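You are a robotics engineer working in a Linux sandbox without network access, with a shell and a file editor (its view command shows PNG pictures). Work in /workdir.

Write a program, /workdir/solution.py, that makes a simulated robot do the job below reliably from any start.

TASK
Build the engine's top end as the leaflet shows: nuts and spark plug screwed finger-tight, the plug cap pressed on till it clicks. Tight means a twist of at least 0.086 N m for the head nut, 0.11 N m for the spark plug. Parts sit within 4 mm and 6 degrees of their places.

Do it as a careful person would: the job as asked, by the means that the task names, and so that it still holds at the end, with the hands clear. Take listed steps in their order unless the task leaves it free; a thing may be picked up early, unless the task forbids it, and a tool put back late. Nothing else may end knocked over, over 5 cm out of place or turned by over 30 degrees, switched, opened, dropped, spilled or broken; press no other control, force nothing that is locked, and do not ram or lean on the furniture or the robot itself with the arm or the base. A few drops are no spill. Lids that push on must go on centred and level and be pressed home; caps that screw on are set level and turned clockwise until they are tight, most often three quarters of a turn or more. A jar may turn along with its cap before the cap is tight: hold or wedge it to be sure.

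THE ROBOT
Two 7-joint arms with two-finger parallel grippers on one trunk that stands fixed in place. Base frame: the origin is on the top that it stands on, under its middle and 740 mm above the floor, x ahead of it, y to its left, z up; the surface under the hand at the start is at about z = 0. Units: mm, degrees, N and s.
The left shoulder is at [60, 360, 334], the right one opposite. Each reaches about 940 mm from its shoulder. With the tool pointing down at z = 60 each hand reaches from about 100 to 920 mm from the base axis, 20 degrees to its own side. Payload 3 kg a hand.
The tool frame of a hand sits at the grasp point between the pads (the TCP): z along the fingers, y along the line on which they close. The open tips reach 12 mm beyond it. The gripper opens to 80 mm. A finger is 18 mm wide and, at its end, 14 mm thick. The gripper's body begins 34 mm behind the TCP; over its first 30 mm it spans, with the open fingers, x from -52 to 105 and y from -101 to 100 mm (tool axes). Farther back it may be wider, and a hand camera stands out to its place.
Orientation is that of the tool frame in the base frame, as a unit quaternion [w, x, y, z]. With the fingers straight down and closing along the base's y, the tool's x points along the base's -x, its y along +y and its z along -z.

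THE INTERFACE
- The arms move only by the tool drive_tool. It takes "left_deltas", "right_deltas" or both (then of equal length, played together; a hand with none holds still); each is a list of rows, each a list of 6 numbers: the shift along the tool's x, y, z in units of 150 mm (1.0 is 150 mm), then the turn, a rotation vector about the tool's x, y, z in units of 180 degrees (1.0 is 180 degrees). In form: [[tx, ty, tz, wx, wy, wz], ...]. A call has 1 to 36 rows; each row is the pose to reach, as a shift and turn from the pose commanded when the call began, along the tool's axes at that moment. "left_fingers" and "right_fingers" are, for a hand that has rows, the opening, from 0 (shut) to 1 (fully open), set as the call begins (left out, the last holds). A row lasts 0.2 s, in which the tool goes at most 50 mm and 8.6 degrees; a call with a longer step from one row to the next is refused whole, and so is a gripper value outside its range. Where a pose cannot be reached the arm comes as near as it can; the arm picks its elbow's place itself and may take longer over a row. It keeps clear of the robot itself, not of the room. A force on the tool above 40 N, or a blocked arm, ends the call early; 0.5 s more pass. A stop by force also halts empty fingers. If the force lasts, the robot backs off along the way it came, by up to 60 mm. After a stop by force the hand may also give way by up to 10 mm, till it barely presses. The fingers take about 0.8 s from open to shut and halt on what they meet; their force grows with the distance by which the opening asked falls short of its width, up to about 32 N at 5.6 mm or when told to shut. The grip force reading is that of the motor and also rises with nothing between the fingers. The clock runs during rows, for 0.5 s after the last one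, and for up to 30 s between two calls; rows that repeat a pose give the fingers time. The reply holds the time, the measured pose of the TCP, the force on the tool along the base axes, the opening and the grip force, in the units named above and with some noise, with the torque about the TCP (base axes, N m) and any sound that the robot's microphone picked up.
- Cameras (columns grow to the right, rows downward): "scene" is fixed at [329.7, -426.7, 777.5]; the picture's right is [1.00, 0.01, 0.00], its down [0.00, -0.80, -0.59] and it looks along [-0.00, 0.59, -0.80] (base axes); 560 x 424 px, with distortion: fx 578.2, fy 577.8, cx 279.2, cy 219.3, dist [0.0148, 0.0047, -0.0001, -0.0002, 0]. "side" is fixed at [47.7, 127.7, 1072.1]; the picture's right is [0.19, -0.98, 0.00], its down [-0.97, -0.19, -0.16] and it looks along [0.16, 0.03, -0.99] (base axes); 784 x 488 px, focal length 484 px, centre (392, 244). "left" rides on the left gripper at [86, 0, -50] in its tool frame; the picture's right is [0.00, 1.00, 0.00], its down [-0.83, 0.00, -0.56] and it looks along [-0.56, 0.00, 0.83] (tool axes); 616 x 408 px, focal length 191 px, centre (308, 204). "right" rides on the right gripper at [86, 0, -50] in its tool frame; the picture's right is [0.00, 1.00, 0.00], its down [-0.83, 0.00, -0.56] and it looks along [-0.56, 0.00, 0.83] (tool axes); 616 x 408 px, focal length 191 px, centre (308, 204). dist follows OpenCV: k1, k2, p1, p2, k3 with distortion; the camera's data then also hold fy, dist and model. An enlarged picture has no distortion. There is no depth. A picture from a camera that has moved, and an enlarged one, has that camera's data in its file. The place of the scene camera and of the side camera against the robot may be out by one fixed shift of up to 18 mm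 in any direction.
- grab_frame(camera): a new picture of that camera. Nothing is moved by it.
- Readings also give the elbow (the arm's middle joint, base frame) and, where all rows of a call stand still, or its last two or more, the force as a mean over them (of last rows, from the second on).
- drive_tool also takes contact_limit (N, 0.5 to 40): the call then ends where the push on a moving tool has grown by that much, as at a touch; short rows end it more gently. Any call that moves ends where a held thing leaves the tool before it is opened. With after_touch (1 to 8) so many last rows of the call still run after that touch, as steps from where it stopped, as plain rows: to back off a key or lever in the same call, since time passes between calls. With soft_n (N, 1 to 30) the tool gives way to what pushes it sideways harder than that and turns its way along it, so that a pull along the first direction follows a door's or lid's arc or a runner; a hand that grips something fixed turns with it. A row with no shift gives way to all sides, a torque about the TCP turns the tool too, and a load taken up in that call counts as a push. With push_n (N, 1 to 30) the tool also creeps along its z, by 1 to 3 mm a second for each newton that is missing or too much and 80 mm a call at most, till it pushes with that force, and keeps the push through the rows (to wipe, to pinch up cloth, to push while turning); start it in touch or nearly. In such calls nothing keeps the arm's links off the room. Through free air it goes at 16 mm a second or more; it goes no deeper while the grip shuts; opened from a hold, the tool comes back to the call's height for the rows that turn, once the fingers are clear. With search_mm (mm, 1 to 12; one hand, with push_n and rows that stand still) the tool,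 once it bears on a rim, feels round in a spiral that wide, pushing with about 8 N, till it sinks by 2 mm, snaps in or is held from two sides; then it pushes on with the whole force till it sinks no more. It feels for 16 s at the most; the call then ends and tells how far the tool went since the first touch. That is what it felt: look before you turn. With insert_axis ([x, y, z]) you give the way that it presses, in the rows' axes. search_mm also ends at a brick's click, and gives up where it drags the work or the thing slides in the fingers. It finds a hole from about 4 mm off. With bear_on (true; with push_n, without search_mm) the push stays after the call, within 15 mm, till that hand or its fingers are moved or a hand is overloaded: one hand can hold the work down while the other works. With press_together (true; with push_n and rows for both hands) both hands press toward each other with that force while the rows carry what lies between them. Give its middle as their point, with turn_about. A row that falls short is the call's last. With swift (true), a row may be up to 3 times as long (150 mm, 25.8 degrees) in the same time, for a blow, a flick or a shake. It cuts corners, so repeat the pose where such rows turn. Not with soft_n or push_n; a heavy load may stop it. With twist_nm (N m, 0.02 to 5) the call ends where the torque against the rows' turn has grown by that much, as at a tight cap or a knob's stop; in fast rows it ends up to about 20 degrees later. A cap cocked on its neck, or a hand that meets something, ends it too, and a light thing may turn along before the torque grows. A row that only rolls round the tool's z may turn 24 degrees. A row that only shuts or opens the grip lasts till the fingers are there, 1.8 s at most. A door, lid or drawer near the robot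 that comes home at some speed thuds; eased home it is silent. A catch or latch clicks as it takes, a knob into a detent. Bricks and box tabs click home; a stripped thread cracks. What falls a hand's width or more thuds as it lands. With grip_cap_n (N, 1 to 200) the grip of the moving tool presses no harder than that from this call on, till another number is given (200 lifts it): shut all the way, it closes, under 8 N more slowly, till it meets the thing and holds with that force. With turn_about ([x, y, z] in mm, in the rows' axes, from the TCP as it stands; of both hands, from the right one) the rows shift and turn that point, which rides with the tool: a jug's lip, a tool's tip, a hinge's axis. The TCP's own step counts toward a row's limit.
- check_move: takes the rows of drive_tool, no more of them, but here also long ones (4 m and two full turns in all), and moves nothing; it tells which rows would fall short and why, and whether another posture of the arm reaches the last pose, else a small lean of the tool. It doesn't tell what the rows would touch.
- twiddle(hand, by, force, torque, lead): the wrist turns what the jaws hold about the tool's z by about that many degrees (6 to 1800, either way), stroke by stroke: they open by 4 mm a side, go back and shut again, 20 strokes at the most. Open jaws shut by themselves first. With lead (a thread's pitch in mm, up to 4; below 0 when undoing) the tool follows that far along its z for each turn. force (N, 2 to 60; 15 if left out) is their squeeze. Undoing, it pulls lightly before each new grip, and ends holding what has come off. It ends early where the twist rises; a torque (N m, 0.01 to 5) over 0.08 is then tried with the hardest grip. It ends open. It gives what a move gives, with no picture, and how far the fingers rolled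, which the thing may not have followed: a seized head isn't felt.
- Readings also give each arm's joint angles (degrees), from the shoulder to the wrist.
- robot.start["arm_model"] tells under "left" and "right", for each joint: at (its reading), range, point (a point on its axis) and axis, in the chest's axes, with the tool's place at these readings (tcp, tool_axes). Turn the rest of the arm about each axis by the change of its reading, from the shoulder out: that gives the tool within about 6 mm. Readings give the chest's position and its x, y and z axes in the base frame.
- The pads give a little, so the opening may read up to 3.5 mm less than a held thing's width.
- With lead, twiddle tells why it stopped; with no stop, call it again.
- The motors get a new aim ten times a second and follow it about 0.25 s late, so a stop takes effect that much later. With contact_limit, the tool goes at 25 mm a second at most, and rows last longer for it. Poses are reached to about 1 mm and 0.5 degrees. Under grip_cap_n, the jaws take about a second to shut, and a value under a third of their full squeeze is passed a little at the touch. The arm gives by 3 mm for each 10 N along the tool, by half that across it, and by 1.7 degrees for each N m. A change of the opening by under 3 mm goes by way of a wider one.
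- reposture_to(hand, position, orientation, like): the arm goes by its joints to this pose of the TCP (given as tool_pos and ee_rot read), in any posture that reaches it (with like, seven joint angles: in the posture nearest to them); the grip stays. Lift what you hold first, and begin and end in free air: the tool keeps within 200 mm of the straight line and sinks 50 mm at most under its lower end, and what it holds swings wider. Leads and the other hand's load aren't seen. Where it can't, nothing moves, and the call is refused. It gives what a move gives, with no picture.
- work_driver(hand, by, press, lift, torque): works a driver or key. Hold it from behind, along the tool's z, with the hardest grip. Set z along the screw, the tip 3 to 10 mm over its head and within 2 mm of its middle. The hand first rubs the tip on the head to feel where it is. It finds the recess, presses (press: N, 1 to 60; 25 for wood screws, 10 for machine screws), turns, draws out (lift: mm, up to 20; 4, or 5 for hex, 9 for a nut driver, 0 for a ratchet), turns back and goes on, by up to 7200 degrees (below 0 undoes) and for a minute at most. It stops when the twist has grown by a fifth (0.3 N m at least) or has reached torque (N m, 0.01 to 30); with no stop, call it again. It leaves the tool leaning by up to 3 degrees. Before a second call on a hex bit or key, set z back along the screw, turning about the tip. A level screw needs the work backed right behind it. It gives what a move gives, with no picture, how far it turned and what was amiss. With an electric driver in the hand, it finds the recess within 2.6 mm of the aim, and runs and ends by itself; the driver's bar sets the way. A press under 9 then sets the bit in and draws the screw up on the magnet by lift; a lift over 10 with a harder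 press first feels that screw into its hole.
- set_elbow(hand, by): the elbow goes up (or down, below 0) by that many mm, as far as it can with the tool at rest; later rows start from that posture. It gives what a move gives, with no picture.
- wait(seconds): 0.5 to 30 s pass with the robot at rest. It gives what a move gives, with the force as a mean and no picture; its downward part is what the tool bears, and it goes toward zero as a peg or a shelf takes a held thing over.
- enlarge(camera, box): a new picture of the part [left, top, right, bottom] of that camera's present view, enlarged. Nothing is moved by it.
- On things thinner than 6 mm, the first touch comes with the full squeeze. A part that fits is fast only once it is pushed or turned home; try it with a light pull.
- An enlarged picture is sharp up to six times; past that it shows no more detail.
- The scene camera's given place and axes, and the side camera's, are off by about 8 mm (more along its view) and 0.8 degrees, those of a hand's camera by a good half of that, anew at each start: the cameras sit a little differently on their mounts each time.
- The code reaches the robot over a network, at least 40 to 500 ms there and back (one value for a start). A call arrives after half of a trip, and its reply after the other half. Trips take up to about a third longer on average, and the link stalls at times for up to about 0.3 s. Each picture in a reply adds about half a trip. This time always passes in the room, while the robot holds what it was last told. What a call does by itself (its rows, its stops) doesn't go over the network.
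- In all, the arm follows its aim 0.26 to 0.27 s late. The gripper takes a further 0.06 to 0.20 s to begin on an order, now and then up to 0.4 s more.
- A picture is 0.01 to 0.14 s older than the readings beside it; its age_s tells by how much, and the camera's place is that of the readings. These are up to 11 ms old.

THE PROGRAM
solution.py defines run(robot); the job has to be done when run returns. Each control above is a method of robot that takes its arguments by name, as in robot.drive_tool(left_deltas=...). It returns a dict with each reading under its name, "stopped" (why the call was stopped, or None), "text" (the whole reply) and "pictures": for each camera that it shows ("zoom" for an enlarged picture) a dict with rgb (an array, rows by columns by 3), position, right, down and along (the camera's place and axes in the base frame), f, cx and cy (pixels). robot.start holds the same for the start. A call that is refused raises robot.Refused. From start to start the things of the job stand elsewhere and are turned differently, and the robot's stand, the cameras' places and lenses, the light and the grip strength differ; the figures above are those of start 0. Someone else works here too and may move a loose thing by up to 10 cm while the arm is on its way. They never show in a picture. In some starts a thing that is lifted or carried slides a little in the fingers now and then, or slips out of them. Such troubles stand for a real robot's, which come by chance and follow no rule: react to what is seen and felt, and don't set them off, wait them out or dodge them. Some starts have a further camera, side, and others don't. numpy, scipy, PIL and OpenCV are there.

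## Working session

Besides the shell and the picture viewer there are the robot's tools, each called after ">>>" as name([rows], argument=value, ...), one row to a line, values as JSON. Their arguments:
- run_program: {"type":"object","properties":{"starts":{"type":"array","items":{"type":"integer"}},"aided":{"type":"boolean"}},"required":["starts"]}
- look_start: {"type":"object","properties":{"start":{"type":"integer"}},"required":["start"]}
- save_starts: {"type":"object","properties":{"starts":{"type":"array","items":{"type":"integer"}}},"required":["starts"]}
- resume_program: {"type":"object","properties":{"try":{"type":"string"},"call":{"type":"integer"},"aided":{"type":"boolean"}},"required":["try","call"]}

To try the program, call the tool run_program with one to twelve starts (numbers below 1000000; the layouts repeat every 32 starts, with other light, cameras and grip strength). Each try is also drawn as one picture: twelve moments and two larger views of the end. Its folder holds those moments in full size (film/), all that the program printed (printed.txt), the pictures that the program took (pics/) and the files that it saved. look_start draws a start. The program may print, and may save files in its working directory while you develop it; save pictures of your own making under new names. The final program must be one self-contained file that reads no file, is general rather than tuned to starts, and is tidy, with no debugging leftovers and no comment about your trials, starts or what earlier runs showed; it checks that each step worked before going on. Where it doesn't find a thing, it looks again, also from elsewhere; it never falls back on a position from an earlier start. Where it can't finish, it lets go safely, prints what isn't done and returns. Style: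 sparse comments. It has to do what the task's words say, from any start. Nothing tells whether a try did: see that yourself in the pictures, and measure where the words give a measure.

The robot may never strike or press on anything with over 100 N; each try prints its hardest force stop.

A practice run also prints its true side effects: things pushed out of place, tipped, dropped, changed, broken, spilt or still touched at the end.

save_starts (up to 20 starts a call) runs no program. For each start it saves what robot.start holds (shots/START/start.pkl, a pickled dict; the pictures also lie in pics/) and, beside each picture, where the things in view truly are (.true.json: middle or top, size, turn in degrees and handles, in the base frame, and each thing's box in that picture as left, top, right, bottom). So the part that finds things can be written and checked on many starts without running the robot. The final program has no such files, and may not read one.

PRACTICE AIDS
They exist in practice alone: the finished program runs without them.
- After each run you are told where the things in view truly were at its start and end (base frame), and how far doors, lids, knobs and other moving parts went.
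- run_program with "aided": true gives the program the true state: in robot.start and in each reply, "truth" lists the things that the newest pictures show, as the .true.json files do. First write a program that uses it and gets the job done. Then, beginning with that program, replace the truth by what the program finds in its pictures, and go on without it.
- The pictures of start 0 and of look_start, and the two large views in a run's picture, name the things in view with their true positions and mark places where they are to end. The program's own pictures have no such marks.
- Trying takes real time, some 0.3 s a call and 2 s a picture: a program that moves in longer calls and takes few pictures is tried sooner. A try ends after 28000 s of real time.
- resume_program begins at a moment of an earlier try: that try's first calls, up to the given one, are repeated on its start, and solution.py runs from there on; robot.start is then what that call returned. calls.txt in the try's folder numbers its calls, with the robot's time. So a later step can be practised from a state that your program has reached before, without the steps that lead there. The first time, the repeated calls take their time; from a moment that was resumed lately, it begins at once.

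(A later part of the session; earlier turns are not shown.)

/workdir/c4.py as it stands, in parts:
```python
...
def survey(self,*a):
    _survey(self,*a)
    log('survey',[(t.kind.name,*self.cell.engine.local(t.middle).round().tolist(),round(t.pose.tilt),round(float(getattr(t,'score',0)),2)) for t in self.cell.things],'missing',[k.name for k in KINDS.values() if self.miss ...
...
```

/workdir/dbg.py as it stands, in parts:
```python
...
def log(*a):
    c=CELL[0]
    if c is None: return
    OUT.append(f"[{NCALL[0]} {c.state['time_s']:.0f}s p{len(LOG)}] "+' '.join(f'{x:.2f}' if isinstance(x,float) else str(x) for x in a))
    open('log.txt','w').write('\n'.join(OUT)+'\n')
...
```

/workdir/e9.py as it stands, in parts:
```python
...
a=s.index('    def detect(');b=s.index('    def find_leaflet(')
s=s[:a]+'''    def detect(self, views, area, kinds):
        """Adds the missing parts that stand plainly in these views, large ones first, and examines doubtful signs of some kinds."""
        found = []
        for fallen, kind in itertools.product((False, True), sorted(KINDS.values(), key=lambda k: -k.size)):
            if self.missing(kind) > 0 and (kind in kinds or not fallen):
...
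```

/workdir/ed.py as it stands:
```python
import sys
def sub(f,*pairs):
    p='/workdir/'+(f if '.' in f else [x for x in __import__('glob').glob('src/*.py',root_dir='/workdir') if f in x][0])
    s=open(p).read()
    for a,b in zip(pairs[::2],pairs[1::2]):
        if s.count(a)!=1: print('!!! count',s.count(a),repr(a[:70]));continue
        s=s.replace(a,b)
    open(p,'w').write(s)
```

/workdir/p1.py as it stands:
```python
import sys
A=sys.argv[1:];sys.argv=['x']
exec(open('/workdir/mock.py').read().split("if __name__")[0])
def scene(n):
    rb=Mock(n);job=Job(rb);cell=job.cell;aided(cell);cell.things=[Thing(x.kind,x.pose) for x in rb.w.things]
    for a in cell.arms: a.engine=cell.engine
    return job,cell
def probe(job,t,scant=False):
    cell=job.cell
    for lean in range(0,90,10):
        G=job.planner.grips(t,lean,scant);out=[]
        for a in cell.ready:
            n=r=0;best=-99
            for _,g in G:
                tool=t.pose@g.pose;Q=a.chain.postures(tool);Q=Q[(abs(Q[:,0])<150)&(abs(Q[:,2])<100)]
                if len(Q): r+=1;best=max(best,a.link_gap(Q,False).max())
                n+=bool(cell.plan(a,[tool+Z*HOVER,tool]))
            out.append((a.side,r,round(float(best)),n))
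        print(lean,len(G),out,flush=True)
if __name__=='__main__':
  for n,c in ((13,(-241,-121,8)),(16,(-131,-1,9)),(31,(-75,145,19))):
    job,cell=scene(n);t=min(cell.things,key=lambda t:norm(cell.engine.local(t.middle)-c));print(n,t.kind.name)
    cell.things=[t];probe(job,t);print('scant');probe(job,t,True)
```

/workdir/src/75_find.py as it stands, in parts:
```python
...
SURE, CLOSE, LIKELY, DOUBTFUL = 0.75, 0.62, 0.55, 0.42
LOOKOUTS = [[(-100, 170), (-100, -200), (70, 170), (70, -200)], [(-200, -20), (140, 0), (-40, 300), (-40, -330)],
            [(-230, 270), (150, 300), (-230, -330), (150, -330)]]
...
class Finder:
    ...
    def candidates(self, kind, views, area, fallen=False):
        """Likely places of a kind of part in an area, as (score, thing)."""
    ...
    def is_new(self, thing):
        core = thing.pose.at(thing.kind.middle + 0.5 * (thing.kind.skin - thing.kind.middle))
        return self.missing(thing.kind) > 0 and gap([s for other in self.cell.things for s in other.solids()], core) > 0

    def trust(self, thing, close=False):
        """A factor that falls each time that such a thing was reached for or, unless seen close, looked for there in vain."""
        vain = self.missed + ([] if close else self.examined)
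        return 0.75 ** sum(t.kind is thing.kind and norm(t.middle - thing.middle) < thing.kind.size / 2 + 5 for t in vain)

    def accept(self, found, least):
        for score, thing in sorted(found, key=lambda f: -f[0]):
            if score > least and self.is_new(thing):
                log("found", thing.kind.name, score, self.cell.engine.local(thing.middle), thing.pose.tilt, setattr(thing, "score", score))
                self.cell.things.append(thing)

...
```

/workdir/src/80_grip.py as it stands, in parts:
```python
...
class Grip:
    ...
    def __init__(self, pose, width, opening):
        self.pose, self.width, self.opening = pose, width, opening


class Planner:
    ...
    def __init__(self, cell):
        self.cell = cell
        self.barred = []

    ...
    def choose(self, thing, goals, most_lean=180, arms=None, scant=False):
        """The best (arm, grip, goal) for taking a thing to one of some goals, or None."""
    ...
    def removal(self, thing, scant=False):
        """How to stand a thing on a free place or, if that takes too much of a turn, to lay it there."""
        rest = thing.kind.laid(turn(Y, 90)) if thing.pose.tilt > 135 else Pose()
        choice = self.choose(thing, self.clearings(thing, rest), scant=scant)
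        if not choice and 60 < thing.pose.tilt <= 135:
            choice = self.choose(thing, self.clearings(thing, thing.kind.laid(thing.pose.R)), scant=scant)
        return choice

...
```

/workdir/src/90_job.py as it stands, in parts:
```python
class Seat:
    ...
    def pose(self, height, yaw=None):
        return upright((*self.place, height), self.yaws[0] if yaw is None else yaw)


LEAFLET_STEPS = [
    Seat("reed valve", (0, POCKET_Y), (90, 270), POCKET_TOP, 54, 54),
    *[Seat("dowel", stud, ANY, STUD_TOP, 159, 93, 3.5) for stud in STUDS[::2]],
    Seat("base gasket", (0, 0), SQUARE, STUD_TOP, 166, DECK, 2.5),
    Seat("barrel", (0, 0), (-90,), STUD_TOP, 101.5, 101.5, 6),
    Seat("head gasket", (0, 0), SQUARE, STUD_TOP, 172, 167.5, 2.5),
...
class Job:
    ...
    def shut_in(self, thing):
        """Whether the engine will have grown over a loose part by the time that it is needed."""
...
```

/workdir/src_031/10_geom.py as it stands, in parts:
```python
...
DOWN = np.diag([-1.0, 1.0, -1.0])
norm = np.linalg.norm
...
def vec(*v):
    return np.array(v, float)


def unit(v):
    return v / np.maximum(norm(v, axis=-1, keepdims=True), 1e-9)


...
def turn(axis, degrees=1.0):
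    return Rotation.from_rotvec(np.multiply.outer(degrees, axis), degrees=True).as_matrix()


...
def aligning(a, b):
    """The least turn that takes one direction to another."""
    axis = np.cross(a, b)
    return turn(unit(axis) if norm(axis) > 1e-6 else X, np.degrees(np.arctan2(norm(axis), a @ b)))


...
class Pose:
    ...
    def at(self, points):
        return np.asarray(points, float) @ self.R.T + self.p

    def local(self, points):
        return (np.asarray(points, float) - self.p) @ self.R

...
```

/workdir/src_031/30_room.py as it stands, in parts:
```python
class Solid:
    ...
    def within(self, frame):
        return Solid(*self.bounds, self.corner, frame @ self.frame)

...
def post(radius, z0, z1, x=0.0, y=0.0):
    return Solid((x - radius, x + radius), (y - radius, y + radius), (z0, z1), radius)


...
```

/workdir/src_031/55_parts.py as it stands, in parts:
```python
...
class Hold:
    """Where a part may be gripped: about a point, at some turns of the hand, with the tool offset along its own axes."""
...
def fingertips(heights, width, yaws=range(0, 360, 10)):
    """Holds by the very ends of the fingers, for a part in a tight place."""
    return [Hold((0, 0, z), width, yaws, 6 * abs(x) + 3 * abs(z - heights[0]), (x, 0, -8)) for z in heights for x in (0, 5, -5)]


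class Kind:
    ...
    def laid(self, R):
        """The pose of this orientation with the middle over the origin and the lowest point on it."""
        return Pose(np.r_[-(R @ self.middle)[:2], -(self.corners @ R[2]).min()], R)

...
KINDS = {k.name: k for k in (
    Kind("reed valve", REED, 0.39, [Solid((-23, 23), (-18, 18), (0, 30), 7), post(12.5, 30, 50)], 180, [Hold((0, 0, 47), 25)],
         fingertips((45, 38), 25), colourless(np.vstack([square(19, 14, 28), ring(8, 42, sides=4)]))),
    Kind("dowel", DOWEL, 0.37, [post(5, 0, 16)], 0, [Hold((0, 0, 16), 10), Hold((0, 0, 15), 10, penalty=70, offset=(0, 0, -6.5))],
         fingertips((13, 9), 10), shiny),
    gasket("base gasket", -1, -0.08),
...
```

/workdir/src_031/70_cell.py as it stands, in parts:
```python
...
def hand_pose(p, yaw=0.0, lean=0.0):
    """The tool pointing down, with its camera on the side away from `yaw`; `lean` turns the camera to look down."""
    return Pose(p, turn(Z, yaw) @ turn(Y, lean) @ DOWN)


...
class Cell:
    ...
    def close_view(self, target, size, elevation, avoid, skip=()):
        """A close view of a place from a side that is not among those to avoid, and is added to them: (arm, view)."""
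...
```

View /workdir/v/a.png

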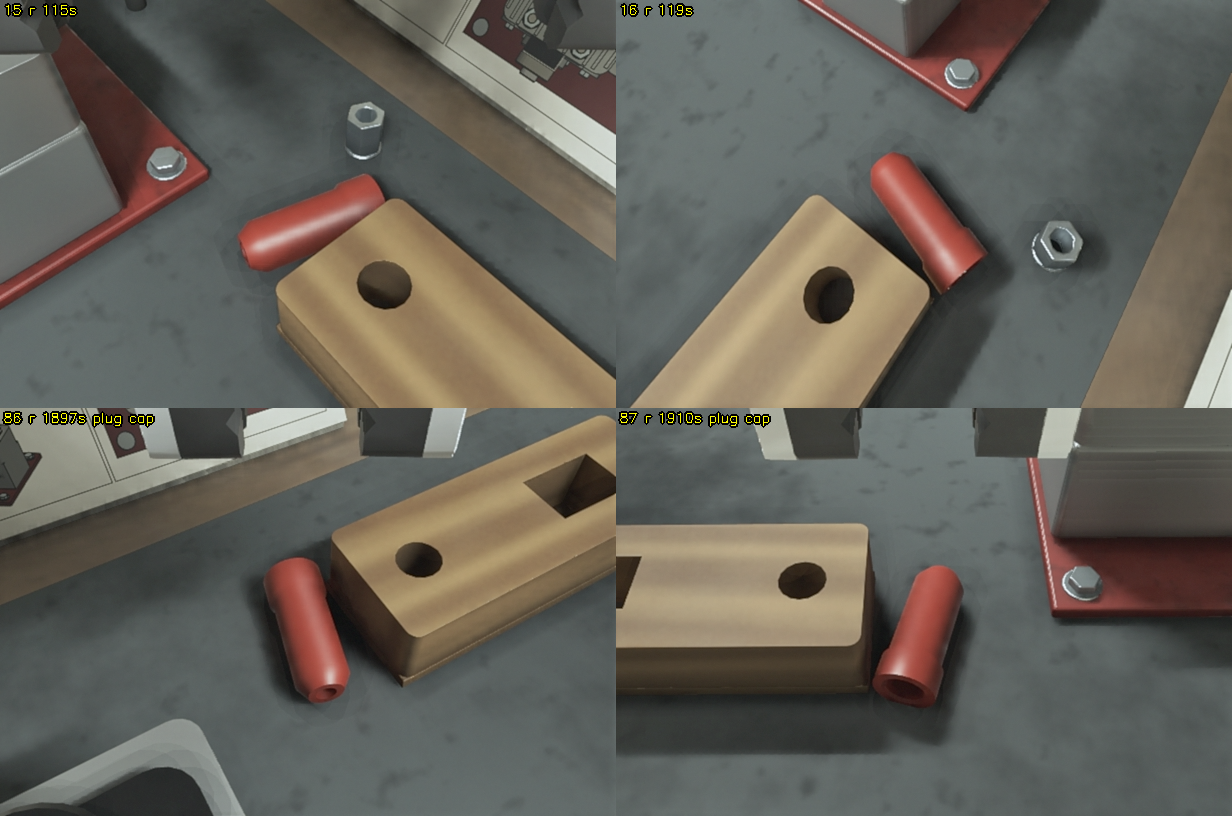

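```bash
cd /workdir; export OMP_NUM_THREADS=1; cp -r src src_035; cat > e.py <<'E'
from ed import sub
sub('55_','''    def __init__(self, point, width, yaws=range(0, 360, 10), penalty=0.0, offset=(0, 0, 0)):
        self.point, self.width, self.yaws, self.penalty, self.offset = point, width, yaws, penalty, offset
''','''    def __init__(self, point, width, yaws=range(0, 360, 10), penalty=0.0, offset=(0, 0, 0), roll=0):
        self.point, self.width, self.yaws, self.penalty, self.offset, self.roll = point, width, yaws, penalty, offset, roll

    def tool(self, yaw, lean):
        return Pose(self.point, turn(Z, yaw) @ turn(X, self.roll)) @ hand_pose((0, 0, 0), 0, lean) @ Pose(self.offset)
''','''class Kind:
''','''def endwise(length):
    """Holds from end to end, for a part that lies close along something."""
    return [Hold((0, 0, length / 2), length, penalty=20 + 6 * abs(x), offset=(x, 0, -5), roll=roll) for roll in (90, -90) for x in (0, 4, -4)]


class Kind:
''','fingertips((13, 9), 10), shiny','fingertips((13, 9), 10) + endwise(16), shiny',
'fingertips((15, 10), 14), shiny','fingertips((15, 10), 14) + endwise(18), shiny',
'fingertips((40, 20), 19), tinted','fingertips((40, 20), 19) + endwise(49), tinted')
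sub('80_','thing.pose @ hand_pose(hold.point, yaw, signed) @ Pose(hold.offset)','thing.pose @ hold.tool(yaw, signed)',
'for hold in kind.scant_holds if scant else kind.holds:\n','for hold in kind.scant_holds if scant else kind.holds:\n            if hold.roll and (lean or thing.pose.tilt < 60):\n                continue\n')
sub('75_','''        """Looks closely, from two sides, at a doubtful sighting and takes in what is really there."""
        cell, sides = self.cell, []
        looks = [cell.close_view(thing.middle, thing.kind.size + 80, 55, sides, ("holder",)) for _ in range(2)]
        views = [view for arm, view in looks if arm]
        area = cell.engine.local(thing.middle)[:2, None] + vec(-1, 1) * (thing.kind.size / 2 + 10)
        found = self.candidates(thing.kind, views, area) + self.candidates(thing.kind, views, area, True)
        log("examined", thing.kind.name, cell.engine.local(thing.middle), len(views), [(t.kind.name, round(s, 2), round(t.pose.tilt)) for s, t in sorted(found, key=lambda f: -f[0])[:4]])
        self.accept([(score * self.trust(t, True), t) for score, t in found], CLOSE)
        if self.is_new(thing):
            self.examined.append(thing)
''','''        """Looks closely at a doubtful sighting, from two sides or four, and takes in what is really there."""
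        cell, sides = self.cell, []
        area = cell.engine.local(thing.middle)[:2, None] + vec(-1, 1) * (thing.kind.size / 2 + 10)
        for _ in range(2):
            looks = [cell.close_view(thing.middle, thing.kind.size + 80, 55, sides, ("holder",)) for _ in range(2)]
            views = [view for arm, view in looks if arm]
            found = self.candidates(thing.kind, views, area) + self.candidates(thing.kind, views, area, True)
            log("examined", thing.kind.name, cell.engine.local(thing.middle), len(views), [(t.kind.name, round(s, 2), round(t.pose.tilt)) for s, t in sorted(found, key=lambda f: -f[0])[:4]])
            found = [(score * self.trust(t, True), t) for score, t in found]
            self.accept(found, CLOSE)
            if not any(score > DOUBTFUL + 0.03 and self.is_new(t) for score, t in found):
                break
        if self.is_new(thing):
            self.examined.append(thing)
''','def survey(self, kinds=tuple(KINDS.values()), rounds=2):','def survey(self, kinds=tuple(KINDS.values())):','LOOKOUTS[:rounds]','LOOKOUTS','self.survey([kind], len(LOOKOUTS))','self.survey([kind])')
E
python3 e.py; cat dbg.py c4.py; cat > q6.py <<'E'
from p1 import *
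import time
job,cell=scene(14)
t=[t for t in cell.things if t.kind.name=='plug cap'][0]
ax=unit(vec(-.96,.28,0));R=aligning(Z,ax);t.pose=t.kind.laid(R)+cell.engine.at((69.5,-161,0))
for built in (0,1):
  if built:
    cell.things=[t]
    for s in LEAFLET_STEPS[:-1]: cell.fixed[s.kind.name]=cell.fixed.get(s.kind.name,[])+[x.within(cell.engine@s.pose(s.rest)) for x in s.kind.solids]
  t0=time.time();print('shut in',job.shut_in(t) if not built else '',time.time()-t0)
  for sc in (False,True):
    c=job.planner.removal(t,sc);print(built,sc,time.time()-t0,c and (c[0].side,c[1].width,c[1].opening,c[1].pose.p,(t.pose@c[1].pose@Pose(R=DOWN)).tilt,cell.engine.local(c[2][-1].p),c[2][-1].tilt))
t.pose=c[2][-1]
seat=LEAFLET_STEPS[-1]
goals = [(0, [cell.engine @ seat.pose(z, yaw) for z in (seat.entry + 8, seat.stop)]) for yaw in seat.yaws]
c=job.planner.choose(t,goals,100);print(c and (c[0].side,c[1].pose.p,(c[1].pose@Pose(R=DOWN)).tilt))
E
timeout 500 python3 q6.py
```

```text
import resource,pickle,time,io,base64,traceback
np.set_printoptions(precision=2,suppress=True,linewidth=250)
LOG=[];TAG=[''];NCALL=[0];CELL=[None];OUT=[];T0=time.time()
def log(*a):
    c=CELL[0]
    if c is None: return
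    OUT.append(f"[{NCALL[0]} {c.state['time_s']:.0f}s p{len(LOG)}] "+' '.join(f'{x:.2f}' if isinstance(x,float) else str(x) for x in a))
    open('log.txt','w').write('\n'.join(OUT)+'\n')
_look=Cell.look
def look(self,arm,target=None,size=None,tiles=1):
    v=_look(self,arm,target,size,tiles)
    LOG.append(dict(rgb=cv2.imencode('.png',v.rgb)[1].tobytes(),f=v.f,centre=v.centre,given=(v.given.p,v.given.R),pose=(v.pose.p,v.pose.R),hand=arm.side,t=self.state['time_s'],tag=TAG[0],
       tools=[(a.pose.p,a.pose.R,a.opening) for a in self.arms],q=[a.q for a in self.arms],target=target,items=[],truth=self.state.get('truth'),call=NCALL[0],
       things=[(t.kind.name,t.pose.p,t.pose.R) for t in self.things]))
    if self.engine is not None: LOG[-1]['E']=(self.engine.p,self.engine.R)
    if tiles>1: LOG[-1]['engine']=LOG[-1]['E']
    v.rec=LOG[-1]
    return v
Cell.look=look
def trace(arm,what,down,stopped):
    n=arm.engine.inv@arm.carried
    with open('trace.txt','a') as f: print(NCALL[0],TAG[0],what,f'{down:.1f}',int(bool(stopped)),n.p,f'{n.yaw:.1f}',arm.pose.p-arm.aim.p,arm.force,arm.read('ft_torque'),file=f)
def note(v,name,pose): v.rec['items'].append((name,pose.p,pose.R))
def dump(): pickle.dump(LOG,open('log.pkl','wb'))
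NAMES={'hollow dowel':'dowel','cylinder barrel':'barrel','cylinder head':'head','head nut':'nut'}
def aided(cell,engine=True,T=None):
    T=T or cell.robot.start['truth']
    if engine:
        g=[t for t in T if t['name']=='base gasket'][0]['centre']
        cell.furnish(Pose((g[0]+75,g[1]-245,0)));cell.ready=[a for a in cell.arms if norm((a.shoulder-cell.engine.p)[:2])<850]
    cell.fixed.pop('unseen',None)
    for t in T:
        n=NAMES.get(t['name'],t['name'])
        if n=='top end leaflet':
            cell.fixed['leaflet']=[Solid((-220,220),(-3,160),(-20,308)).within(upright(t['centre'][:2]+[0],t['yaw'])@Pose((0,-97,0),turn(X,-28.7)))]
        elif n in KINDS and not t['tilt']:
            P=upright(t['centre'][:2]+[t['foot_top_z'][0]],t['yaw'])
            if n=='barrel': P=P@Pose((0,12,0))
            cell.things.append(Thing(KINDS[n],P))
_call=Cell.call
def call(self,control,**a):
    NCALL[0]+=1;CELL[0]=self
    try: r=_call(self,control,**a)
    except Failed as e:
        log('REFUSED',e,{k:np.array(v) for k,v in a.items() if k in('position','like')},a.get('hand'),[(x.q,x.pose.p) for x in self.arms]);raise
    x=[l[:200] for l in r['text'].split('\n') if 'reach' in l or 'heard' in l or 'left the' in l or 'slip' in l]
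    if x or r['stopped'] and not ('as much as was asked' in r['stopped'] or control=='twiddle'): log('NOTE',control,r['stopped'],x)
    return r
Cell.call=call
class _P(pickle.Pickler):
    def persistent_id(self,o):
        if isinstance(o,type) and globals().get(o.__name__) is o and o.__module__==Pose.__module__: return ('g',o.__name__)
        if isinstance(o,Kind): return ('k',o.name)
        if type(o).__name__=='Robot': return ('r',0)
def checkpoint(job,name):
    cell=job.cell;st=cell.state;cell.state={k:v for k,v in st.items() if k!='pictures'}
    with open(f'ck_{NCALL[0]}_{name}.pkl'.replace(' ','_'),'wb') as f: _P(f).dump((NCALL[0],job))
    cell.state=st;log('checkpoint',name)
def unpickle(data,robot):
    class U(pickle.Unpickler):
        def persistent_load(self,p): return globals()[p[1]] if p[0]=='g' else KINDS[p[1]] if p[0]=='k' else robot
    NCALL[0],job=U(io.BytesIO(data)).load()
    return job
def restore(robot):
    if 'RESUME' not in globals(): return None
    job=unpickle(base64.b64decode(RESUME),robot)
    job.cell.state.update(robot.start);CELL[0]=job.cell
    return job
if 'Job' in globals():
    _mount=Job.mount
    def mount(self,seat):
        TAG[0]=seat.kind.name;checkpoint(self,f'{len(self.built)}');log('=====',seat.kind.name,f'real {time.time()-T0:.0f} cpu {time.process_time():.0f} mem {resource.getrusage(0).ru_maxrss>>10}');dump()
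        if len(self.built)>=globals().get('STOP',13): raise Failed('dev stop')
        try: return _mount(self,seat)
        except Failed as e: log('FAILED',e);raise
        finally:
            T=self.cell.state.get('truth') or []
            log('truth',[(t['name'][-6:],*self.cell.engine.local(t['centre']).round().tolist(),t['yaw'],t['tilt']) for t in T if NAMES.get(t['name'],t['name'])==seat.kind.name])
    Job.mount=mount
_survey=Finder.survey
def survey(self,*a):
    _survey(self,*a)
    log('survey',[(t.kind.name,*self.cell.engine.local(t.middle).round().tolist(),round(t.pose.tilt),round(float(getattr(t,'score',0)),2)) for t in self.cell.things],'missing',[k.name for k in KINDS.values() if self.missing(k)],f'cpu {time.process_time():.0f}')
Finder.survey=survey
_search=Finder.search
def search(self,kind,around=None,views=()):
    log('search',kind.name,None if around is None else self.cell.engine.local(around))
    _search(self,kind,around,views)
    log('searched',[(*self.cell.engine.local(t.middle).round().tolist(),round(t.pose.tilt),round(float(getattr(t,'score',0)),2)) for t in self.cell.things if t.kind is kind],f'cpu {time.process_time():.0f}')
Finder.search=search
def run(robot):
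    job=None
    try:
        job=restore(robot)
        if job is None:
            job=Job(robot);cell=job.cell
            prepare(cell)
            log('ready',[a.side for a in cell.ready],cell.engine.p,cell.engine.yaw)
            job.finder.find_leaflet()
            job.finder.survey()
        job.build()
    except Failed as e: log('STOPPED',e);print(e)
    except Exception: log(traceback.format_exc());print(traceback.format_exc()[-250:])
    finally:
        try: job.finish()
        finally: dump()
    print('built',len(job.built),'troubles',sum('TROUBLE' in l for l in OUT),f'real {time.time()-T0:.0f} cpu {time.process_time():.0f}')
STOP=13
LIMIT=7500
_call2=Cell.call
def call2(self,control,**a):
    global LIMIT
    if time.time()-T0>LIMIT: LIMIT+=2000;raise RuntimeError("dev time limit")
    return _call2(self,control,**a)
Cell.call=call2
shut in True 0.20806336402893066
0 False 0.8792405128479004 None
0 True 8.188984870910645 ('right', 49, 63, array([ 4.33, -2.5 , 24.5 ]), np.float64(13.73979529168812), array([ -16.2 , -254.18,   10.44]), np.float64(89.99999999999999))
shut in  1.9073486328125e-06
1 False 0.6617484092712402 None
1 True 7.327594518661499 ('right', 49, 63, array([ 4.33, -2.5 , 24.5 ]), np.float64(13.73979529168812), array([ -22.3 , -263.06,   10.44]), np.float64(89.99999999999999))
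('left', array([ 7.68, -2.24, 40.  ]), np.float64(50.000000000000014))
```

```bash
cd /workdir; export OMP_NUM_THREADS=1; python3 - <<'E'
from ed import sub
sub('80_','((90, 270, 0), (180,))','((0,), (90, 270, 180))')
E
cat q5.py; timeout 500 python3 q5.py; cat drop.py; grep -n "smooth\|caught\|fed\|inspect base" runs/03[1-4]*/log.txt | cut -c1-220
```

```text
exec(open('p1.py').read().split("if __name__=='__main__'")[0])
for n in (0,4,9,11,19,29,31):
    job,cell=scene(n);seat=LEAFLET_STEPS[3]
    cell.things=[t for t in cell.things if t.kind.name not in('reed valve','dowel','base gasket')]
    for s in LEAFLET_STEPS[:3]: cell.fixed[s.kind.name]=cell.fixed.get(s.kind.name,[])+Thing(s.kind,cell.engine@s.pose(s.rest)).solids()
    th=Thing(seat.kind,cell.engine@seat.pose(100))
    for k in range(4):
        t=time.time();c=job.planner.pressing(th)
        if not c: print(n,None);break
        tool=c[1];S=tool.at(finger_skin(56));print(n,c[0].side,cell.engine.local(tool.p),tool.R[:,2],tool.R[2,0],cell.engine.local(S[S[:,2].argmin()]),time.time()-t);job.planner.barred.append((c[0],tool))
0 left [-13.     0.   115.29] [ 0.87  0.   -0.5 ] -0.8660254037844386 [ -7.11 -42.   101.5 ] 0.033048152923583984
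0 left [-13.     0.   115.29] [ 0.87  0.   -0.5 ] 0.8660254037844386 [ -7.11  42.   101.5 ] 0.04857349395751953
0 right [-13.     0.   115.29] [ 0.87  0.   -0.5 ] 0.8660254037844386 [ -7.11  42.   101.5 ] 0.0512232780456543
0 right [-27.     0.   116.48] [ 0.64  0.   -0.77] -0.6427876096865394 [-26.18 -42.   101.5 ] 0.09117460250854492
4 left [-13.     0.   115.29] [ 0.87  0.   -0.5 ] -0.8660254037844386 [ -7.11 -42.   101.5 ] 0.028990745544433594
4 left [-13.     0.   115.29] [ 0.87  0.   -0.5 ] 0.8660254037844386 [ -7.11  42.   101.5 ] 0.04780435562133789
4 right [-13.     0.   115.29] [ 0.87  0.   -0.5 ] 0.8660254037844386 [ -7.11  42.   101.5 ] 0.050836801528930664
4 right [-27.     0.   116.48] [ 0.64  0.   -0.77] -0.6427876096865394 [-26.18 -42.   101.5 ] 0.0923302173614502
9 left [-13.     0.   115.29] [ 0.87  0.   -0.5 ] -0.8660254037844386 [ -7.11 -42.   101.5 ] 0.02887105941772461
9 left [-13.     0.   115.29] [ 0.87  0.   -0.5 ] 0.8660254037844386 [ -7.11  42.   101.5 ] 0.048342227935791016
9 right [-13.     0.   115.29] [ 0.87  0.   -0.5 ] 0.8660254037844386 [ -7.11  42.   101.5 ] 0.0523684024810791
9 right [-27.     0.   116.48] [ 0.64  0.   -0.77] -0.6427876096865394 [-26.18 -42.   101.5 ] 0.09222722053527832
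11 left [  0.    13.   115.29] [-0.   -0.87 -0.5 ] -0.8660254037844386 [-42.     7.11 101.5 ] 0.2789313793182373
11 left [  0.    13.   115.29] [-0.   -0.87 -0.5 ] 0.8660254037844386 [ 42.     7.11 101.5 ] 0.29177284240722656
11 left [ 13.     0.   115.29] [-0.87  0.   -0.5 ] -0.8660254037844386 [  7.11  42.   101.5 ] 0.3126957416534424
11 left [ 13.     0.   115.29] [-0.87  0.   -0.5 ] 0.8660254037844386 [  7.11 -42.   101.5 ] 0.3269772529602051
19 left [-13.     0.   115.29] [ 0.87  0.   -0.5 ] -0.8660254037844386 [ -7.11 -42.   101.5 ] 0.027915477752685547
19 left [-13.     0.   115.29] [ 0.87  0.   -0.5 ] 0.8660254037844386 [ -7.11  42.   101.5 ] 0.027949094772338867
19 left [  0.    13.   115.29] [-0.   -0.87 -0.5 ] 0.8660254037844386 [ 42.     7.11 101.5 ] 0.05896592140197754
19 left [ 13.     0.   115.29] [-0.87  0.   -0.5 ] -0.8660254037844386 [  7.11  42.   101.5 ] 0.05176949501037598
29 left [-13.     0.   115.29] [ 0.87  0.   -0.5 ] -0.8660254037844386 [ -7.11 -42.   101.5 ] 0.03433585166931152
29 left [-13.     0.   115.29] [ 0.87  0.   -0.5 ] 0.8660254037844386 [ -7.11  42.   101.5 ] 0.03526782989501953
29 left [  0.    13.   115.29] [-0.   -0.87 -0.5 ] -0.8660254037844386 [-42.     7.11 101.5 ] 0.0658571720123291
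29 left [  0.    13.   115.29] [-0.   -0.87 -0.5 ] 0.8660254037844386 [ 42.     7.11 101.5 ] 0.0551600456237793
31 left [-13.     0.   115.29] [ 0.87  0.   -0.5 ] -0.8660254037844386 [ -7.11 -42.   101.5 ] 0.036437273025512695
31 left [-13.     0.   115.29] [ 0.87  0.   -0.5 ] 0.8660254037844386 [ -7.11  42.   101.5 ] 0.20287561416625977
31 right [-13.     0.   115.29] [ 0.87  0.   -0.5 ] 0.8660254037844386 [ -7.11  42.   101.5 ] 0.0702669620513916
31 right [  0.    13.   115.29] [-0.   -0.87 -0.5 ] 0.8660254037844386 [ 42.     7.11 101.5 ] 0.2602579593658447
_take=Hands.take
DROPPED=set();RNG=[]
def take(self,arm,thing,grip):
    ok=_take(self,arm,thing,grip)
    if not RNG:
        RNG.append(np.random.default_rng(int(abs(self.cell.robot.start['left_tool_pos'][0]*1000+self.cell.robot.start['right_tool_pos'][1]*10))))
        RNG.append(list(RNG[0].choice(DROPS[1],DROPS[0],replace=False)));log('will drop',RNG[1])
    if ok and thing.kind.name in RNG[1]:
        RNG[1].remove(thing.kind.name)
        far=unit((arm.pose.p-arm.engine.p)*LEVEL)
        for ax in RNG[0].permutation([(0,40,0),(0,-40,0),(25,0,0),(-25,0,0)]):
            P=(arm.aim+Z*(thing.kind.size/4-10))@Pose(R=turn(ax*1.))
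            path=arm.follow(arm.q,[arm.pose,P])
            if path is not None and arm.link_gap(path).min()>8 and arm.hand_gap([P],HAND_SKIN)[0]>8: arm.move(P);break
        log('DROP',thing.kind.name,self.cell.engine.local(arm.carried.p))
        t=arm.thing;arm.thing=None;arm.grip(arm.opening+20);arm.shift(60*Z);arm.grip(0);arm.thing=t;arm.shift(5*Z)
    return ok
Hands.take=take
runs/032_start196/log.txt:3:[222 435s p1] inspect base gasket [-0.04  0.17  0.06] [ 0.  0. 10.] 2.02 [0.56 0.61 0.62 0.69 0.71 0.78 1.36 1.8  1.92 1.94 1.98 2.02]
runs/032_start196/log.txt:8:[267 507s p2] inspect base gasket [0.08 0.15 0.09] [ 0.  0. -0.] 2.12 [2.08 2.12 2.11 2.1  2.08 1.87 1.82 1.67 1.65 1.56 1.42 1.33]
runs/033_start201/log.txt:3:[231 419s p1] inspect base gasket [0.32 0.07 0.  ] [0. 0. 5.] 2.11 [1.41 1.56 1.68 1.68 1.8  1.93 2.11 2.02 2.09 2.02 2.06 2.04]
runs/033_start201/log.txt:7:[269 477s p2] inspect base gasket [-0.01  0.18  0.06] [0. 0. 8.] 2.05 [0.57 0.76 0.86 0.99 1.13 1.1  1.92 1.9  2.   2.05 2.03 1.99]
runs/033_start201/log.txt:11:[284 516s p3] inspect base gasket [0.04 0.13 0.08] [0. 0. 7.] 2.06 [0.53 0.83 1.   1.25 1.47 1.69 1.91 2.01 2.06 1.99 2.   1.93]
runs/033_start201/log.txt:15:[298 552s p4] inspect base gasket [-0.04  0.05  0.02] [0. 0. 7.] 2.06 [0.71 0.91 1.07 1.35 1.59 1.86 2.05 2.04 2.06 2.04 2.   1.96]
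runs/033_start201/log.txt:22:[338 618s p5] inspect base gasket [-0.07  0.26  0.13] [0. 0. 4.] 2.10 [1.3  1.44 1.63 1.71 1.87 2.1  2.08 2.04 2.03 2.07 2.06 2.02]
runs/034_start201/log.txt:3:[231 419s p1] inspect base gasket [0.4  0.06 0.02] [0. 0. 5.] 1.96 [1.66 1.68 1.7  1.68 1.74 1.76 1.96 1.85 1.9  1.86 1.87 1.84]
runs/034_start201/log.txt:4:[231 419s p1] smooth right [-0.   -0.87 -0.5 ] 104.36
runs/034_start201/log.txt:5:[255 460s p1] caught 0 12.71 [-0.26 -0.1  -3.29] [-0.12 -1.05  5.05]
runs/034_start201/log.txt:6:[293 493s p1] fed 27 4.35 [  1.39  -1.69 -11.65] [0.48 0.45 5.95]
runs/034_start201/log.txt:7:[302 509s p2] inspect base gasket [0.21 0.08 0.12] [0. 0. 9.] 2.03 [0.48 0.55 0.82 0.86 1.01 1.1  1.42 1.6  1.92 2.02 2.03 2.02]
runs/034_start201/log.txt:8:[302 509s p2] smooth right [-0.   -0.87 -0.5 ] 108.36
runs/034_start201/log.txt:9:[317 531s p2] caught 0 12.76 [ 0.42  0.48 -3.6 ] [-0.07 -1.12  5.05]
runs/034_start201/log.txt:10:[355 564s p2] fed 25 4.33 [  0.95   1.94 -12.03] [-1.17 -1.42  8.05]
runs/034_start201/log.txt:11:[363 576s p3] inspect base gasket [ 0.22 -0.03  0.01] [0. 0. 6.] 1.87 [0.85 0.97 1.14 1.34 1.56 1.57 1.74 1.87 1.75 1.74 1.65 1.57]
runs/034_start201/log.txt:12:[363 576s p3] smooth left [ 0.87 -0.   -0.5 ] 105.36
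runs/034_start201/log.txt:18:[392 617s p3] caught 0 10.08 [ 0.77  0.27 -5.92] [ 0.67 -0.65  7.83]
runs/034_start201/log.txt:19:[424 645s p3] fed 15 4.65 [  2.21  -1.24 -11.35] [-0.73  0.05  8.53]
runs/034_start201/log.txt:20:[433 661s p4] inspect base gasket [ 0.03 -0.04 -0.02] [ 0.  0. -1.] 2.14 [2.14 1.96 2.11 2.07 1.86 1.93 1.85 1.74 1.67 1.64 1.62 1.46]
runs/034_start201/log.txt:30:[486 752s p7] fed 0 0.37 [   0.37   -0.01 -104.13] [-1.06 -0.4   6.52]
```

```bash
cd /workdir; export OMP_NUM_THREADS=1; cat src/30_room.py src/40_arm.py; cat > q6.py <<'E'
from p1 import *
job,cell=scene(16)
for t in cell.things: print(t.kind.name,cell.engine.local(t.middle).round(),round(t.pose.tilt))
t=min(cell.things,key=lambda t:norm(cell.engine.local(t.middle)-(-131,-1,9)))
print(t.pose.p,[a.side for a in cell.ready])
cell.things=[t];probe(job,t);print('scant');probe(job,t,True)
E
timeout 500 python3 q6.py
```

```text
class Solid:
    """A box with rounded upright edges, given by its bounds in a frame."""

    def __init__(self, xs, ys, zs, corner=0.0, frame=Pose()):
        self.bounds, self.corner, self.frame = np.sort(np.array([xs, ys, zs], float)), corner, frame
        self.pose = frame @ Pose(self.bounds.mean(1))
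        self.half = (self.bounds[:, 1] - self.bounds[:, 0]) / 2
        self.box = np.vstack([self.pose.R, self.pose.p, self.half])

    def within(self, frame):
        return Solid(*self.bounds, self.corner, frame @ self.frame)

    def grown(self, by):
        return Solid(*(self.bounds + (-by, by)), self.corner + by, self.frame)

    def distance(self, points):
        q = abs(self.pose.local(points)) - self.half
        a, b = q[..., 0] + self.corner, q[..., 1] + self.corner
        side = np.hypot(np.maximum(a, 0), np.maximum(b, 0)) + np.minimum(np.maximum(a, b), 0) - self.corner
        return np.hypot(np.maximum(side, 0), np.maximum(q[..., 2], 0)) + np.minimum(np.maximum(side, q[..., 2]), 0)

    def skin(self, step):
        grid = np.stack(np.meshgrid(*[np.linspace(-h, h, int(np.ceil(2 * h / step)) + 1) for h in self.half]), -1)
        grid = grid[(abs(grid) > self.half - 1e-6).any(-1)]
        core = np.clip(grid[:, :2], self.corner - self.half[:2], self.half[:2] - self.corner)
        out = grid[:, :2] - core
        grid[:, :2] = core + unit(out) * np.minimum(norm(out, axis=1, keepdims=True), self.corner)
        return self.pose.at(grid)


def post(radius, z0, z1, x=0.0, y=0.0):
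    return Solid((x - radius, x + radius), (y - radius, y + radius), (z0, z1), radius)


def gap(solids, points, radii=0.0, most=60.0):
    """The least distance from each set of balls (the last axis but one) to any solid."""
    best = np.full(points.shape[:-2], most)
    if points.size == 0 or not solids:
        return best
    flat, boxes = points.reshape(-1, 3), np.array([s.box for s in solids])
    low, high = flat.min(0), flat.max(0)
    apart = abs(np.einsum("ni,nij->nj", (low + high) / 2 - boxes[:, 3], boxes[:, :3])) - (high - low) / 2 @ abs(boxes[:, :3]) - boxes[:, 4]
    for k in np.flatnonzero(norm(np.maximum(apart, 0), axis=1) - np.max(radii) < most):
        best = np.minimum(best, (solids[k].distance(points) - radii).min(-1))
    return best


HAND = [Solid((-22, 22), (-102, 102), (-65, -34)), Solid((-32, 32), (-102, 102), (-100, -65)),
        Solid((-53, -25), (-17, 17), (-82, -40)), Solid((74, 107), (-16, 16), (-78, -38)),
        Solid((25, 80), (-8, 8), (-98, -58)), Solid((-30, 30), (-98, 98), (-150, -100))]
HAND_SKIN = np.vstack([s.skin(step) for s, step in zip(HAND, (8, 13, 7, 7, 9, 16))])
HAND_HULL = np.vstack([s.skin(34) for s in HAND])
LENS = Pose((86.3, 0, -50), turn(Y, -34.2) @ turn(Z, 90))


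def fingers(opening):
    w = opening / 2
    return [Solid((-x, x), (s * (w + a), s * (w + b)), zs) for s in (-1, 1)
            for x, a, b, zs in ((9, 0, 14, (-6, 12)), (10, 8, 22, (-16, -6)), (10.5, 14, 27, (-34, -16)))]


@functools.lru_cache(64)
def finger_skin(opening, step=4.7):
    return np.vstack([s.skin(step) for s in fingers(opening)])


TRUNK = [post(50, 0, 50), post(40, 50, 65), post(30, 65, 105), Solid((-110, 56), (-27, 27), (105, 130)),
         post(27, 0, 1200).within(Pose((0, 0, 110), turn(Y, -11.5)))]


def arm_base(shoulder):
    x, y, z = shoulder
    return [post(64, 0, z - 50, x, y), post(100, 0, 158, x, y), Solid((x - 135, x + 35), (y - 96, y + 96), (0, 45), 20)]


WEIGHT = vec(1, 1, 1, 0.8, 0.5, 0.5, 0.25)


class Arm:
    """One arm with its hand and camera: plans round the room's solids and moves."""

    def __init__(self, cell, side):
        self.cell, self.side = cell, side
        start = cell.state
        self.chain = Chain(start["arm_model"][side], Pose(start["chest position"], np.array(start["chest axes"]).T))
        self.shoulder = self.chain.points[0]
        self.base = arm_base(self.shoulder)
        self.core = self.base + [post(92, -95, 330).within(Pose(self.shoulder))]
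        self.thing, self.held, self.width = None, Pose(), 0.0
        self.mount, self.tare = Pose(), np.zeros(3)
        self.other = None
        self.aim = self.pose

    def read(self, name):
        return np.array(self.cell.state[f"{self.side}_{name}"], float)

    @property
    def q(self):
        return self.read("joint angles")

    @property
    def pose(self):
        return Pose(self.read("tool_pos"), Rotation.from_quat(np.roll(self.read("ee_rot"), -1)).as_matrix())

    @property
    def opening(self):
        return float(self.read("grip_width"))

    @property
    def force(self):
        return self.read("wrist_force") - self.tare

    @property
    def carried(self):
        return self.pose @ self.held

    @property
    def load(self):
        return self.held.at(self.thing.kind.skin) if self.thing else np.zeros((0, 3))

    def links(self, more=0.0):
        sizes = 0.9 * self.chain.radii + more
        return [post(r, -r, r).within(Pose(c)) for c, r in zip(self.chain.balls(self.q)[0], sizes)]

    def solids(self):
        return self.base + self.links(20) + [s.grown(15).within(self.pose) for s in HAND + fingers(self.opening)]

    def check_hold(self, reply):
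        if self.thing and (self.opening < 0.5 * self.width or "left the tool" in (reply["stopped"] or "")):
            raise Failed(f"the {self.thing.kind.name} slipped out of the fingers")

    def link_gap(self, Q, with_other=True):
        """Room round the links, and between the hand and its own arm, for each posture."""
        c = self.chain
        R, t = c.frames(Q)
        balls = np.einsum("nkij,kj->nki", R[:, c.link], c.centres) + t[:, c.link]
        hand = np.einsum("nij,kj->nki", R[:, 6], c.home.at(HAND_HULL[::2])) + t[:, 6, None]
        moving, outer, inner, fore = c.link > 1, c.link > 4, c.link < 3, c.link == 4
        room = self.cell.solids() + (self.other.solids() if with_other else self.other.core)
        best = np.minimum(gap(room, balls[:, moving], c.radii[moving]), gap(self.base, balls[:, c.link > 3], c.radii[c.link > 3]))
        apart = norm(balls[:, outer, None] - balls[:, None, inner], axis=-1) - c.radii[outer, None] - c.radii[inner]
        best = np.minimum(best, apart.min((1, 2)) + 12)
        for links, slack in ((inner, 0), (fore, 22)):
            apart = norm(hand[:, :, None] - balls[:, None, links], axis=-1) - c.radii[links]
            best = np.minimum(best, apart.min((1, 2)) + slack)
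        return best

    def hand_gap(self, poses, points, skip=(), with_other=True):
        room = self.cell.solids(skip) + self.base + (self.other.solids() if with_other else self.other.core)
        return gap(room, np.array([p.at(points) for p in poses]))

    def cost(self, Q, near):
        limits = self.chain.limits
        edge = np.minimum(Q - limits[:, 0], limits[:, 1] - Q)
        return (0.3 * norm((Q - near) * WEIGHT, axis=1) + 0.5 * abs(Q[:, 2]) + 0.2 * abs(Q[:, 4])
                + 2 * np.maximum(25 - edge, 0).sum(1))

    def follow(self, q, poses):
        """The postures that a straight move through the poses leads to, or None."""
        path = [q]
        for a, b in zip(poses, poses[1:]):
            spin = rotvec(a.R.T @ b.R)
            n = int(max(norm(a.p - b.p) / 30, norm(spin) / 10)) + 1
            for k in range(1, n + 1):
                Q = self.chain.postures(a.toward(b, k / n), path[-1][6] + np.arange(-20, 21.0), margin=3)
                step = norm(Q - path[-1], axis=1)
                if not len(Q) or step.min() > 32:
                    return None
                path.append(Q[step.argmin()])

    def posture(self, poses, with_other=True, need=8.0):
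        """The best posture at the first pose from which the arm can go straight through the others, and its cost."""
        Q = self.chain.postures(poses[-1])
        Q = Q[(abs(Q[:, 0]) < 150) & (abs(Q[:, 2]) < 100)]
        if not len(Q):
            return None
        room = self.link_gap(Q, with_other)
        cost = self.cost(Q, self.q) + (60 - room) + 5 * np.maximum(20 - room, 0)
        for k in [k for k in np.argsort(cost) if room[k] >= need][:12:2]:
            path = self.follow(Q[k], poses[::-1])
            if path is not None and self.link_gap(path, with_other).min() >= need:
                return path[-1], cost[k]
        return None

    def route(self, goal):
        """Postures to pass on the way to a goal posture."""
        shell = np.vstack([HAND_HULL, finger_skin(self.opening, 30), self.load])

        def room(Q):
            return np.minimum(self.link_gap(Q), self.hand_gap(self.chain.tool(Q), shell) - 8)

        start = self.q
        need = min(14.0, room(np.array([start, goal])).min() - 2)

        def free(a, b):
            share = np.linspace(0, 1, int(abs((b - a) * WEIGHT).max() / 2.5) + 2)[:, None]
            ends = np.minimum(share, 1 - share)[:, 0] * norm((b - a) * WEIGHT)
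            return (room(a + share * (b - a)) >= np.minimum(need + ends / 2, 14)).all()

        if free(start, goal):
            return [goal]
        rng = np.random.default_rng(len(self.cell.solids()))
        trees = [[[start]], [[goal]]]
        for k in range(500):
            mine, theirs = trees[k % 2], trees[1 - k % 2]
            root = mine[rng.integers(len(mine))]
            q = root[-1] + rng.uniform(0, 0.6) * (theirs[0][0] - root[-1]) + rng.normal(0, 12 + k / 25, 7)
            q = np.clip(q, self.chain.limits[:, 0] + 8, self.chain.limits[:, 1] - 8)
            if room(q[None])[0] < 14 or not free(root[-1], q):
                continue
            mine.append(root + [q])
            for branch in sorted(theirs, key=lambda b: norm((b[-1] - q) * WEIGHT))[:2]:
                if free(q, branch[-1]):
                    path = mine[-1] + branch[::-1]
                    return (path[::-1] if k % 2 else path)[1:]
        raise Failed(f"no free way for the {self.side} arm")

    def hop(self, goal, halvings=3):
        """Goes by the joints to a posture, in halves if that is refused; False if the arm takes up another one."""
        pose = self.chain.tool(goal)[0]
        try:
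            reply = self.cell.call("reposture_to", hand=self.side, position=pose.p.tolist(), like=goal.tolist(),
                                   orientation=np.roll(Rotation.from_matrix(pose.R).as_quat(), 1).tolist())
            self.aim = self.pose if reply["stopped"] else pose
        except Failed:
            if halvings:
                return self.hop((self.q + goal) / 2, halvings - 1) and self.hop(goal, halvings - 1)
            reply = self.move(pose, contact_limit=12)
        self.check_hold(reply)
        if reply["stopped"]:
            raise Failed(f"the {self.side} arm was stopped: {reply['stopped']}")
        return abs((self.q - goal) * WEIGHT).max() < 15

    def travel(self, goal):
        for _ in range(3):
            stops = [self.q] + self.route(goal)
            if all(self.hop(q) for a, b in zip(stops, stops[1:]) for q in np.linspace(a, b, int(abs((b - a) * WEIGHT).max() / 35) + 2)[1:]):
                return
            log("astray from the route", self.q, goal)
        if norm(self.pose.p - self.chain.tool(goal)[0].p) > 20:
            raise Failed(f"the {self.side} arm does not keep to its way")

    def row(self, pose):
        return np.r_[self.aim.local(pose.p), rotvec(self.aim.R.T @ pose.R).round(3)]

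    def drive(self, rows, opening=None, **options):
        """Plays rows (mm, degrees) and keeps track of the pose that the robot then aims at."""
        rows = np.array(rows, float)
        options[f"{self.side}_deltas"] = (rows / vec(150, 150, 150, 180, 180, 180)).tolist()
        if opening is not None:
            options[f"{self.side}_fingers"] = float(np.clip(opening / 80, 0, 1))
        reply = self.cell.call("drive_tool", **options)
        start, self.aim = self.aim, self.aim @ Pose(rows[-1, :3], turn(rows[-1, 3:]))
        if "row's line" in (reply["stopped"] or "") and not rows[-1, 3:].any():
            way = unit(self.aim.p - start.p)
            self.aim = start + way * (way @ (self.pose.p - start.p))
        elif reply["stopped"] or "out of reach" in reply["text"] or "push_n" in options:
            self.aim = self.pose
        self.check_hold(reply)
        return reply

    def move(self, goal, step=25.0, hold=0, **options):
        """Goes straight to a pose, by so many mm a row."""
        whole = self.row(goal)
        n = min(int(max(norm(whole[:3]) / step, norm(whole[3:]) / 7)) + 1, 36 - hold)
        return self.drive([whole * min(k / n, 1) for k in range(1, n + hold + 1)], **options)

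    def reach(self, goal, step=25.0):
        self.move(goal, step, hold=1)
        if norm(self.pose.p - goal.p) > 8:
            raise Failed(f"the {self.side} hand fell short of {goal.p.round()}")

    def shift(self, by, step=25.0, **options):
        return self.move(self.aim + by, step, **options)

    def weigh(self):
        """Takes the force that the tool feels now, in free air, as zero."""
        self.drive(np.zeros((4, 6)))
        self.tare = self.read("mean force")

    def grip(self, opening, **options):
        return self.drive(np.zeros((1, 6)), opening, **options)


base gasket [-75. 245.  19.] 0
barrel [ 38. 320.  33.] 0
head [-285.  208.   12.] 0
head gasket [-75. 145.  19.] 0
nut [-209. -277.    9.] 0
nut [-131.   -1.    9.] 0
nut [ -92. -129.    9.] 0
nut [ 69. 117.   9.] 0
dowel [-232. -127.    8.] 0
dowel [   6. -182.    8.] 0
plug cap [-99. -43.  24.] 0
reed valve [ -76. -278.   25.] 0
spark plug [  69. -132.   36.] 0
[189. 354.   0.] ['left', 'right']
0 0 [('left', 0, -99, 0), ('right', 0, -99, 0)]
10 0 [('left', 0, -99, 0), ('right', 0, -99, 0)]
20 0 [('left', 0, -99, 0), ('right', 0, -99, 0)]
30 0 [('left', 0, -99, 0), ('right', 0, -99, 0)]
40 0 [('left', 0, -99, 0), ('right', 0, -99, 0)]
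50 0 [('left', 0, -99, 0), ('right', 0, -99, 0)]
60 0 [('left', 0, -99, 0), ('right', 0, -99, 0)]
70 0 [('left', 0, -99, 0), ('right', 0, -99, 0)]
80 0 [('left', 0, -99, 0), ('right', 0, -99, 0)]
scant
0 0 [('left', 0, -99, 0), ('right', 0, -99, 0)]
10 0 [('left', 0, -99, 0), ('right', 0, -99, 0)]
20 0 [('left', 0, -99, 0), ('right', 0, -99, 0)]
30 0 [('left', 0, -99, 0), ('right', 0, -99, 0)]
40 0 [('left', 0, -99, 0), ('right', 0, -99, 0)]
50 0 [('left', 0, -99, 0), ('right', 0, -99, 0)]
60 0 [('left', 0, -99, 0), ('right', 0, -99, 0)]
70 0 [('left', 0, -99, 0), ('right', 0, -99, 0)]
80 0 [('left', 0, -99, 0), ('right', 0, -99, 0)]
```

View /workdir/shots/16/pics/000_scene.png

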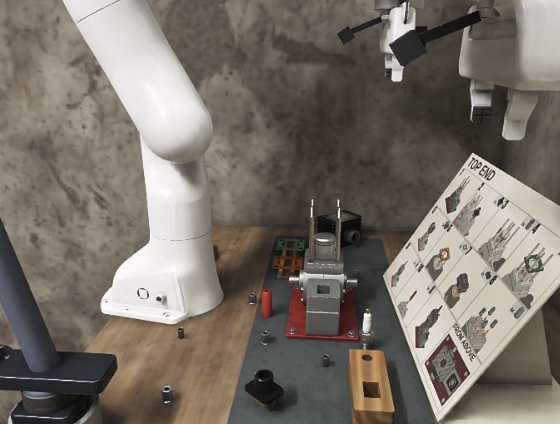

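```bash
cd /workdir; export OMP_NUM_THREADS=1; cut -c1-260 runs/029_start16/log.txt | head -60; cat runs/029_start16/printed.txt | head -40; cat > q6.py <<'E'
from p1 import *
import p1
for r in (90,80,72):
    job,cell=scene(16)
    for a in cell.arms:
        x,y,z=a.shoulder;a.base[1]=post(r,0,158,x,y);a.core=a.base+a.core[3:]
    t=min(cell.things,key=lambda t:norm(cell.engine.local(t.middle)-(-131,-1,9)))
    cell.things=[t];print('R',r)
    for sc in (False,True):
        c=job.planner.removal(t,sc);print(sc,c and (c[0].side,(t.pose@c[1].pose).p,(t.pose@c[1].pose).R[:,2],(t.pose@c[1].pose).R[:,0]))
    probe(job,t,True)
E
timeout 500 python3 q6.py
```

```text
R 90
False None
True None
0 0 [('left', 0, -99, 0), ('right', 0, -99, 0)]
10 0 [('left', 0, -99, 0), ('right', 0, -99, 0)]
20 0 [('left', 0, -99, 0), ('right', 0, -99, 0)]
30 0 [('left', 0, -99, 0), ('right', 0, -99, 0)]
40 0 [('left', 0, -99, 0), ('right', 0, -99, 0)]
50 0 [('left', 0, -99, 0), ('right', 0, -99, 0)]
60 0 [('left', 0, -99, 0), ('right', 0, -99, 0)]
70 0 [('left', 0, -99, 0), ('right', 0, -99, 0)]
80 0 [('left', 0, -99, 0), ('right', 0, -99, 0)]
R 80
False None
True ('left', array([193.97, 357.89,  17.01]), array([-0.14, -0.11, -0.98]), array([ 0.78,  0.61, -0.17]))
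0 0 [('left', 0, -99, 0), ('right', 0, -99, 0)]
10 2 [('left', 2, 21, 1), ('right', 2, -20, 0)]
20 0 [('left', 0, -99, 0), ('right', 0, -99, 0)]
30 0 [('left', 0, -99, 0), ('right', 0, -99, 0)]
40 0 [('left', 0, -99, 0), ('right', 0, -99, 0)]
50 0 [('left', 0, -99, 0), ('right', 0, -99, 0)]
60 0 [('left', 0, -99, 0), ('right', 0, -99, 0)]
70 0 [('left', 0, -99, 0), ('right', 0, -99, 0)]
80 0 [('left', 0, -99, 0), ('right', 0, -99, 0)]
R 72
False ('right', array([189., 354.,  17.]), array([-0.13,  0.12, -0.98]), array([ 0.73, -0.66, -0.17]))
True ('left', array([190.09, 354.86,  17.88]), array([-0.14, -0.11, -0.98]), array([ 0.78,  0.61, -0.17]))
0 0 [('left', 0, -99, 0), ('right', 0, -99, 0)]
10 9 [('left', 9, 25, 2), ('right', 9, 17, 1)]
20 0 [('left', 0, -99, 0), ('right', 0, -99, 0)]
30 0 [('left', 0, -99, 0), ('right', 0, -99, 0)]
40 0 [('left', 0, -99, 0), ('right', 0, -99, 0)]
50 0 [('left', 0, -99, 0), ('right', 0, -99, 0)]
60 0 [('left', 0, -99, 0), ('right', 0, -99, 0)]
70 0 [('left', 0, -99, 0), ('right', 0, -99, 0)]
80 0 [('left', 0, -99, 0), ('right', 0, -99, 0)]cut: runs/029_start16/log.txt: No such file or directory
```

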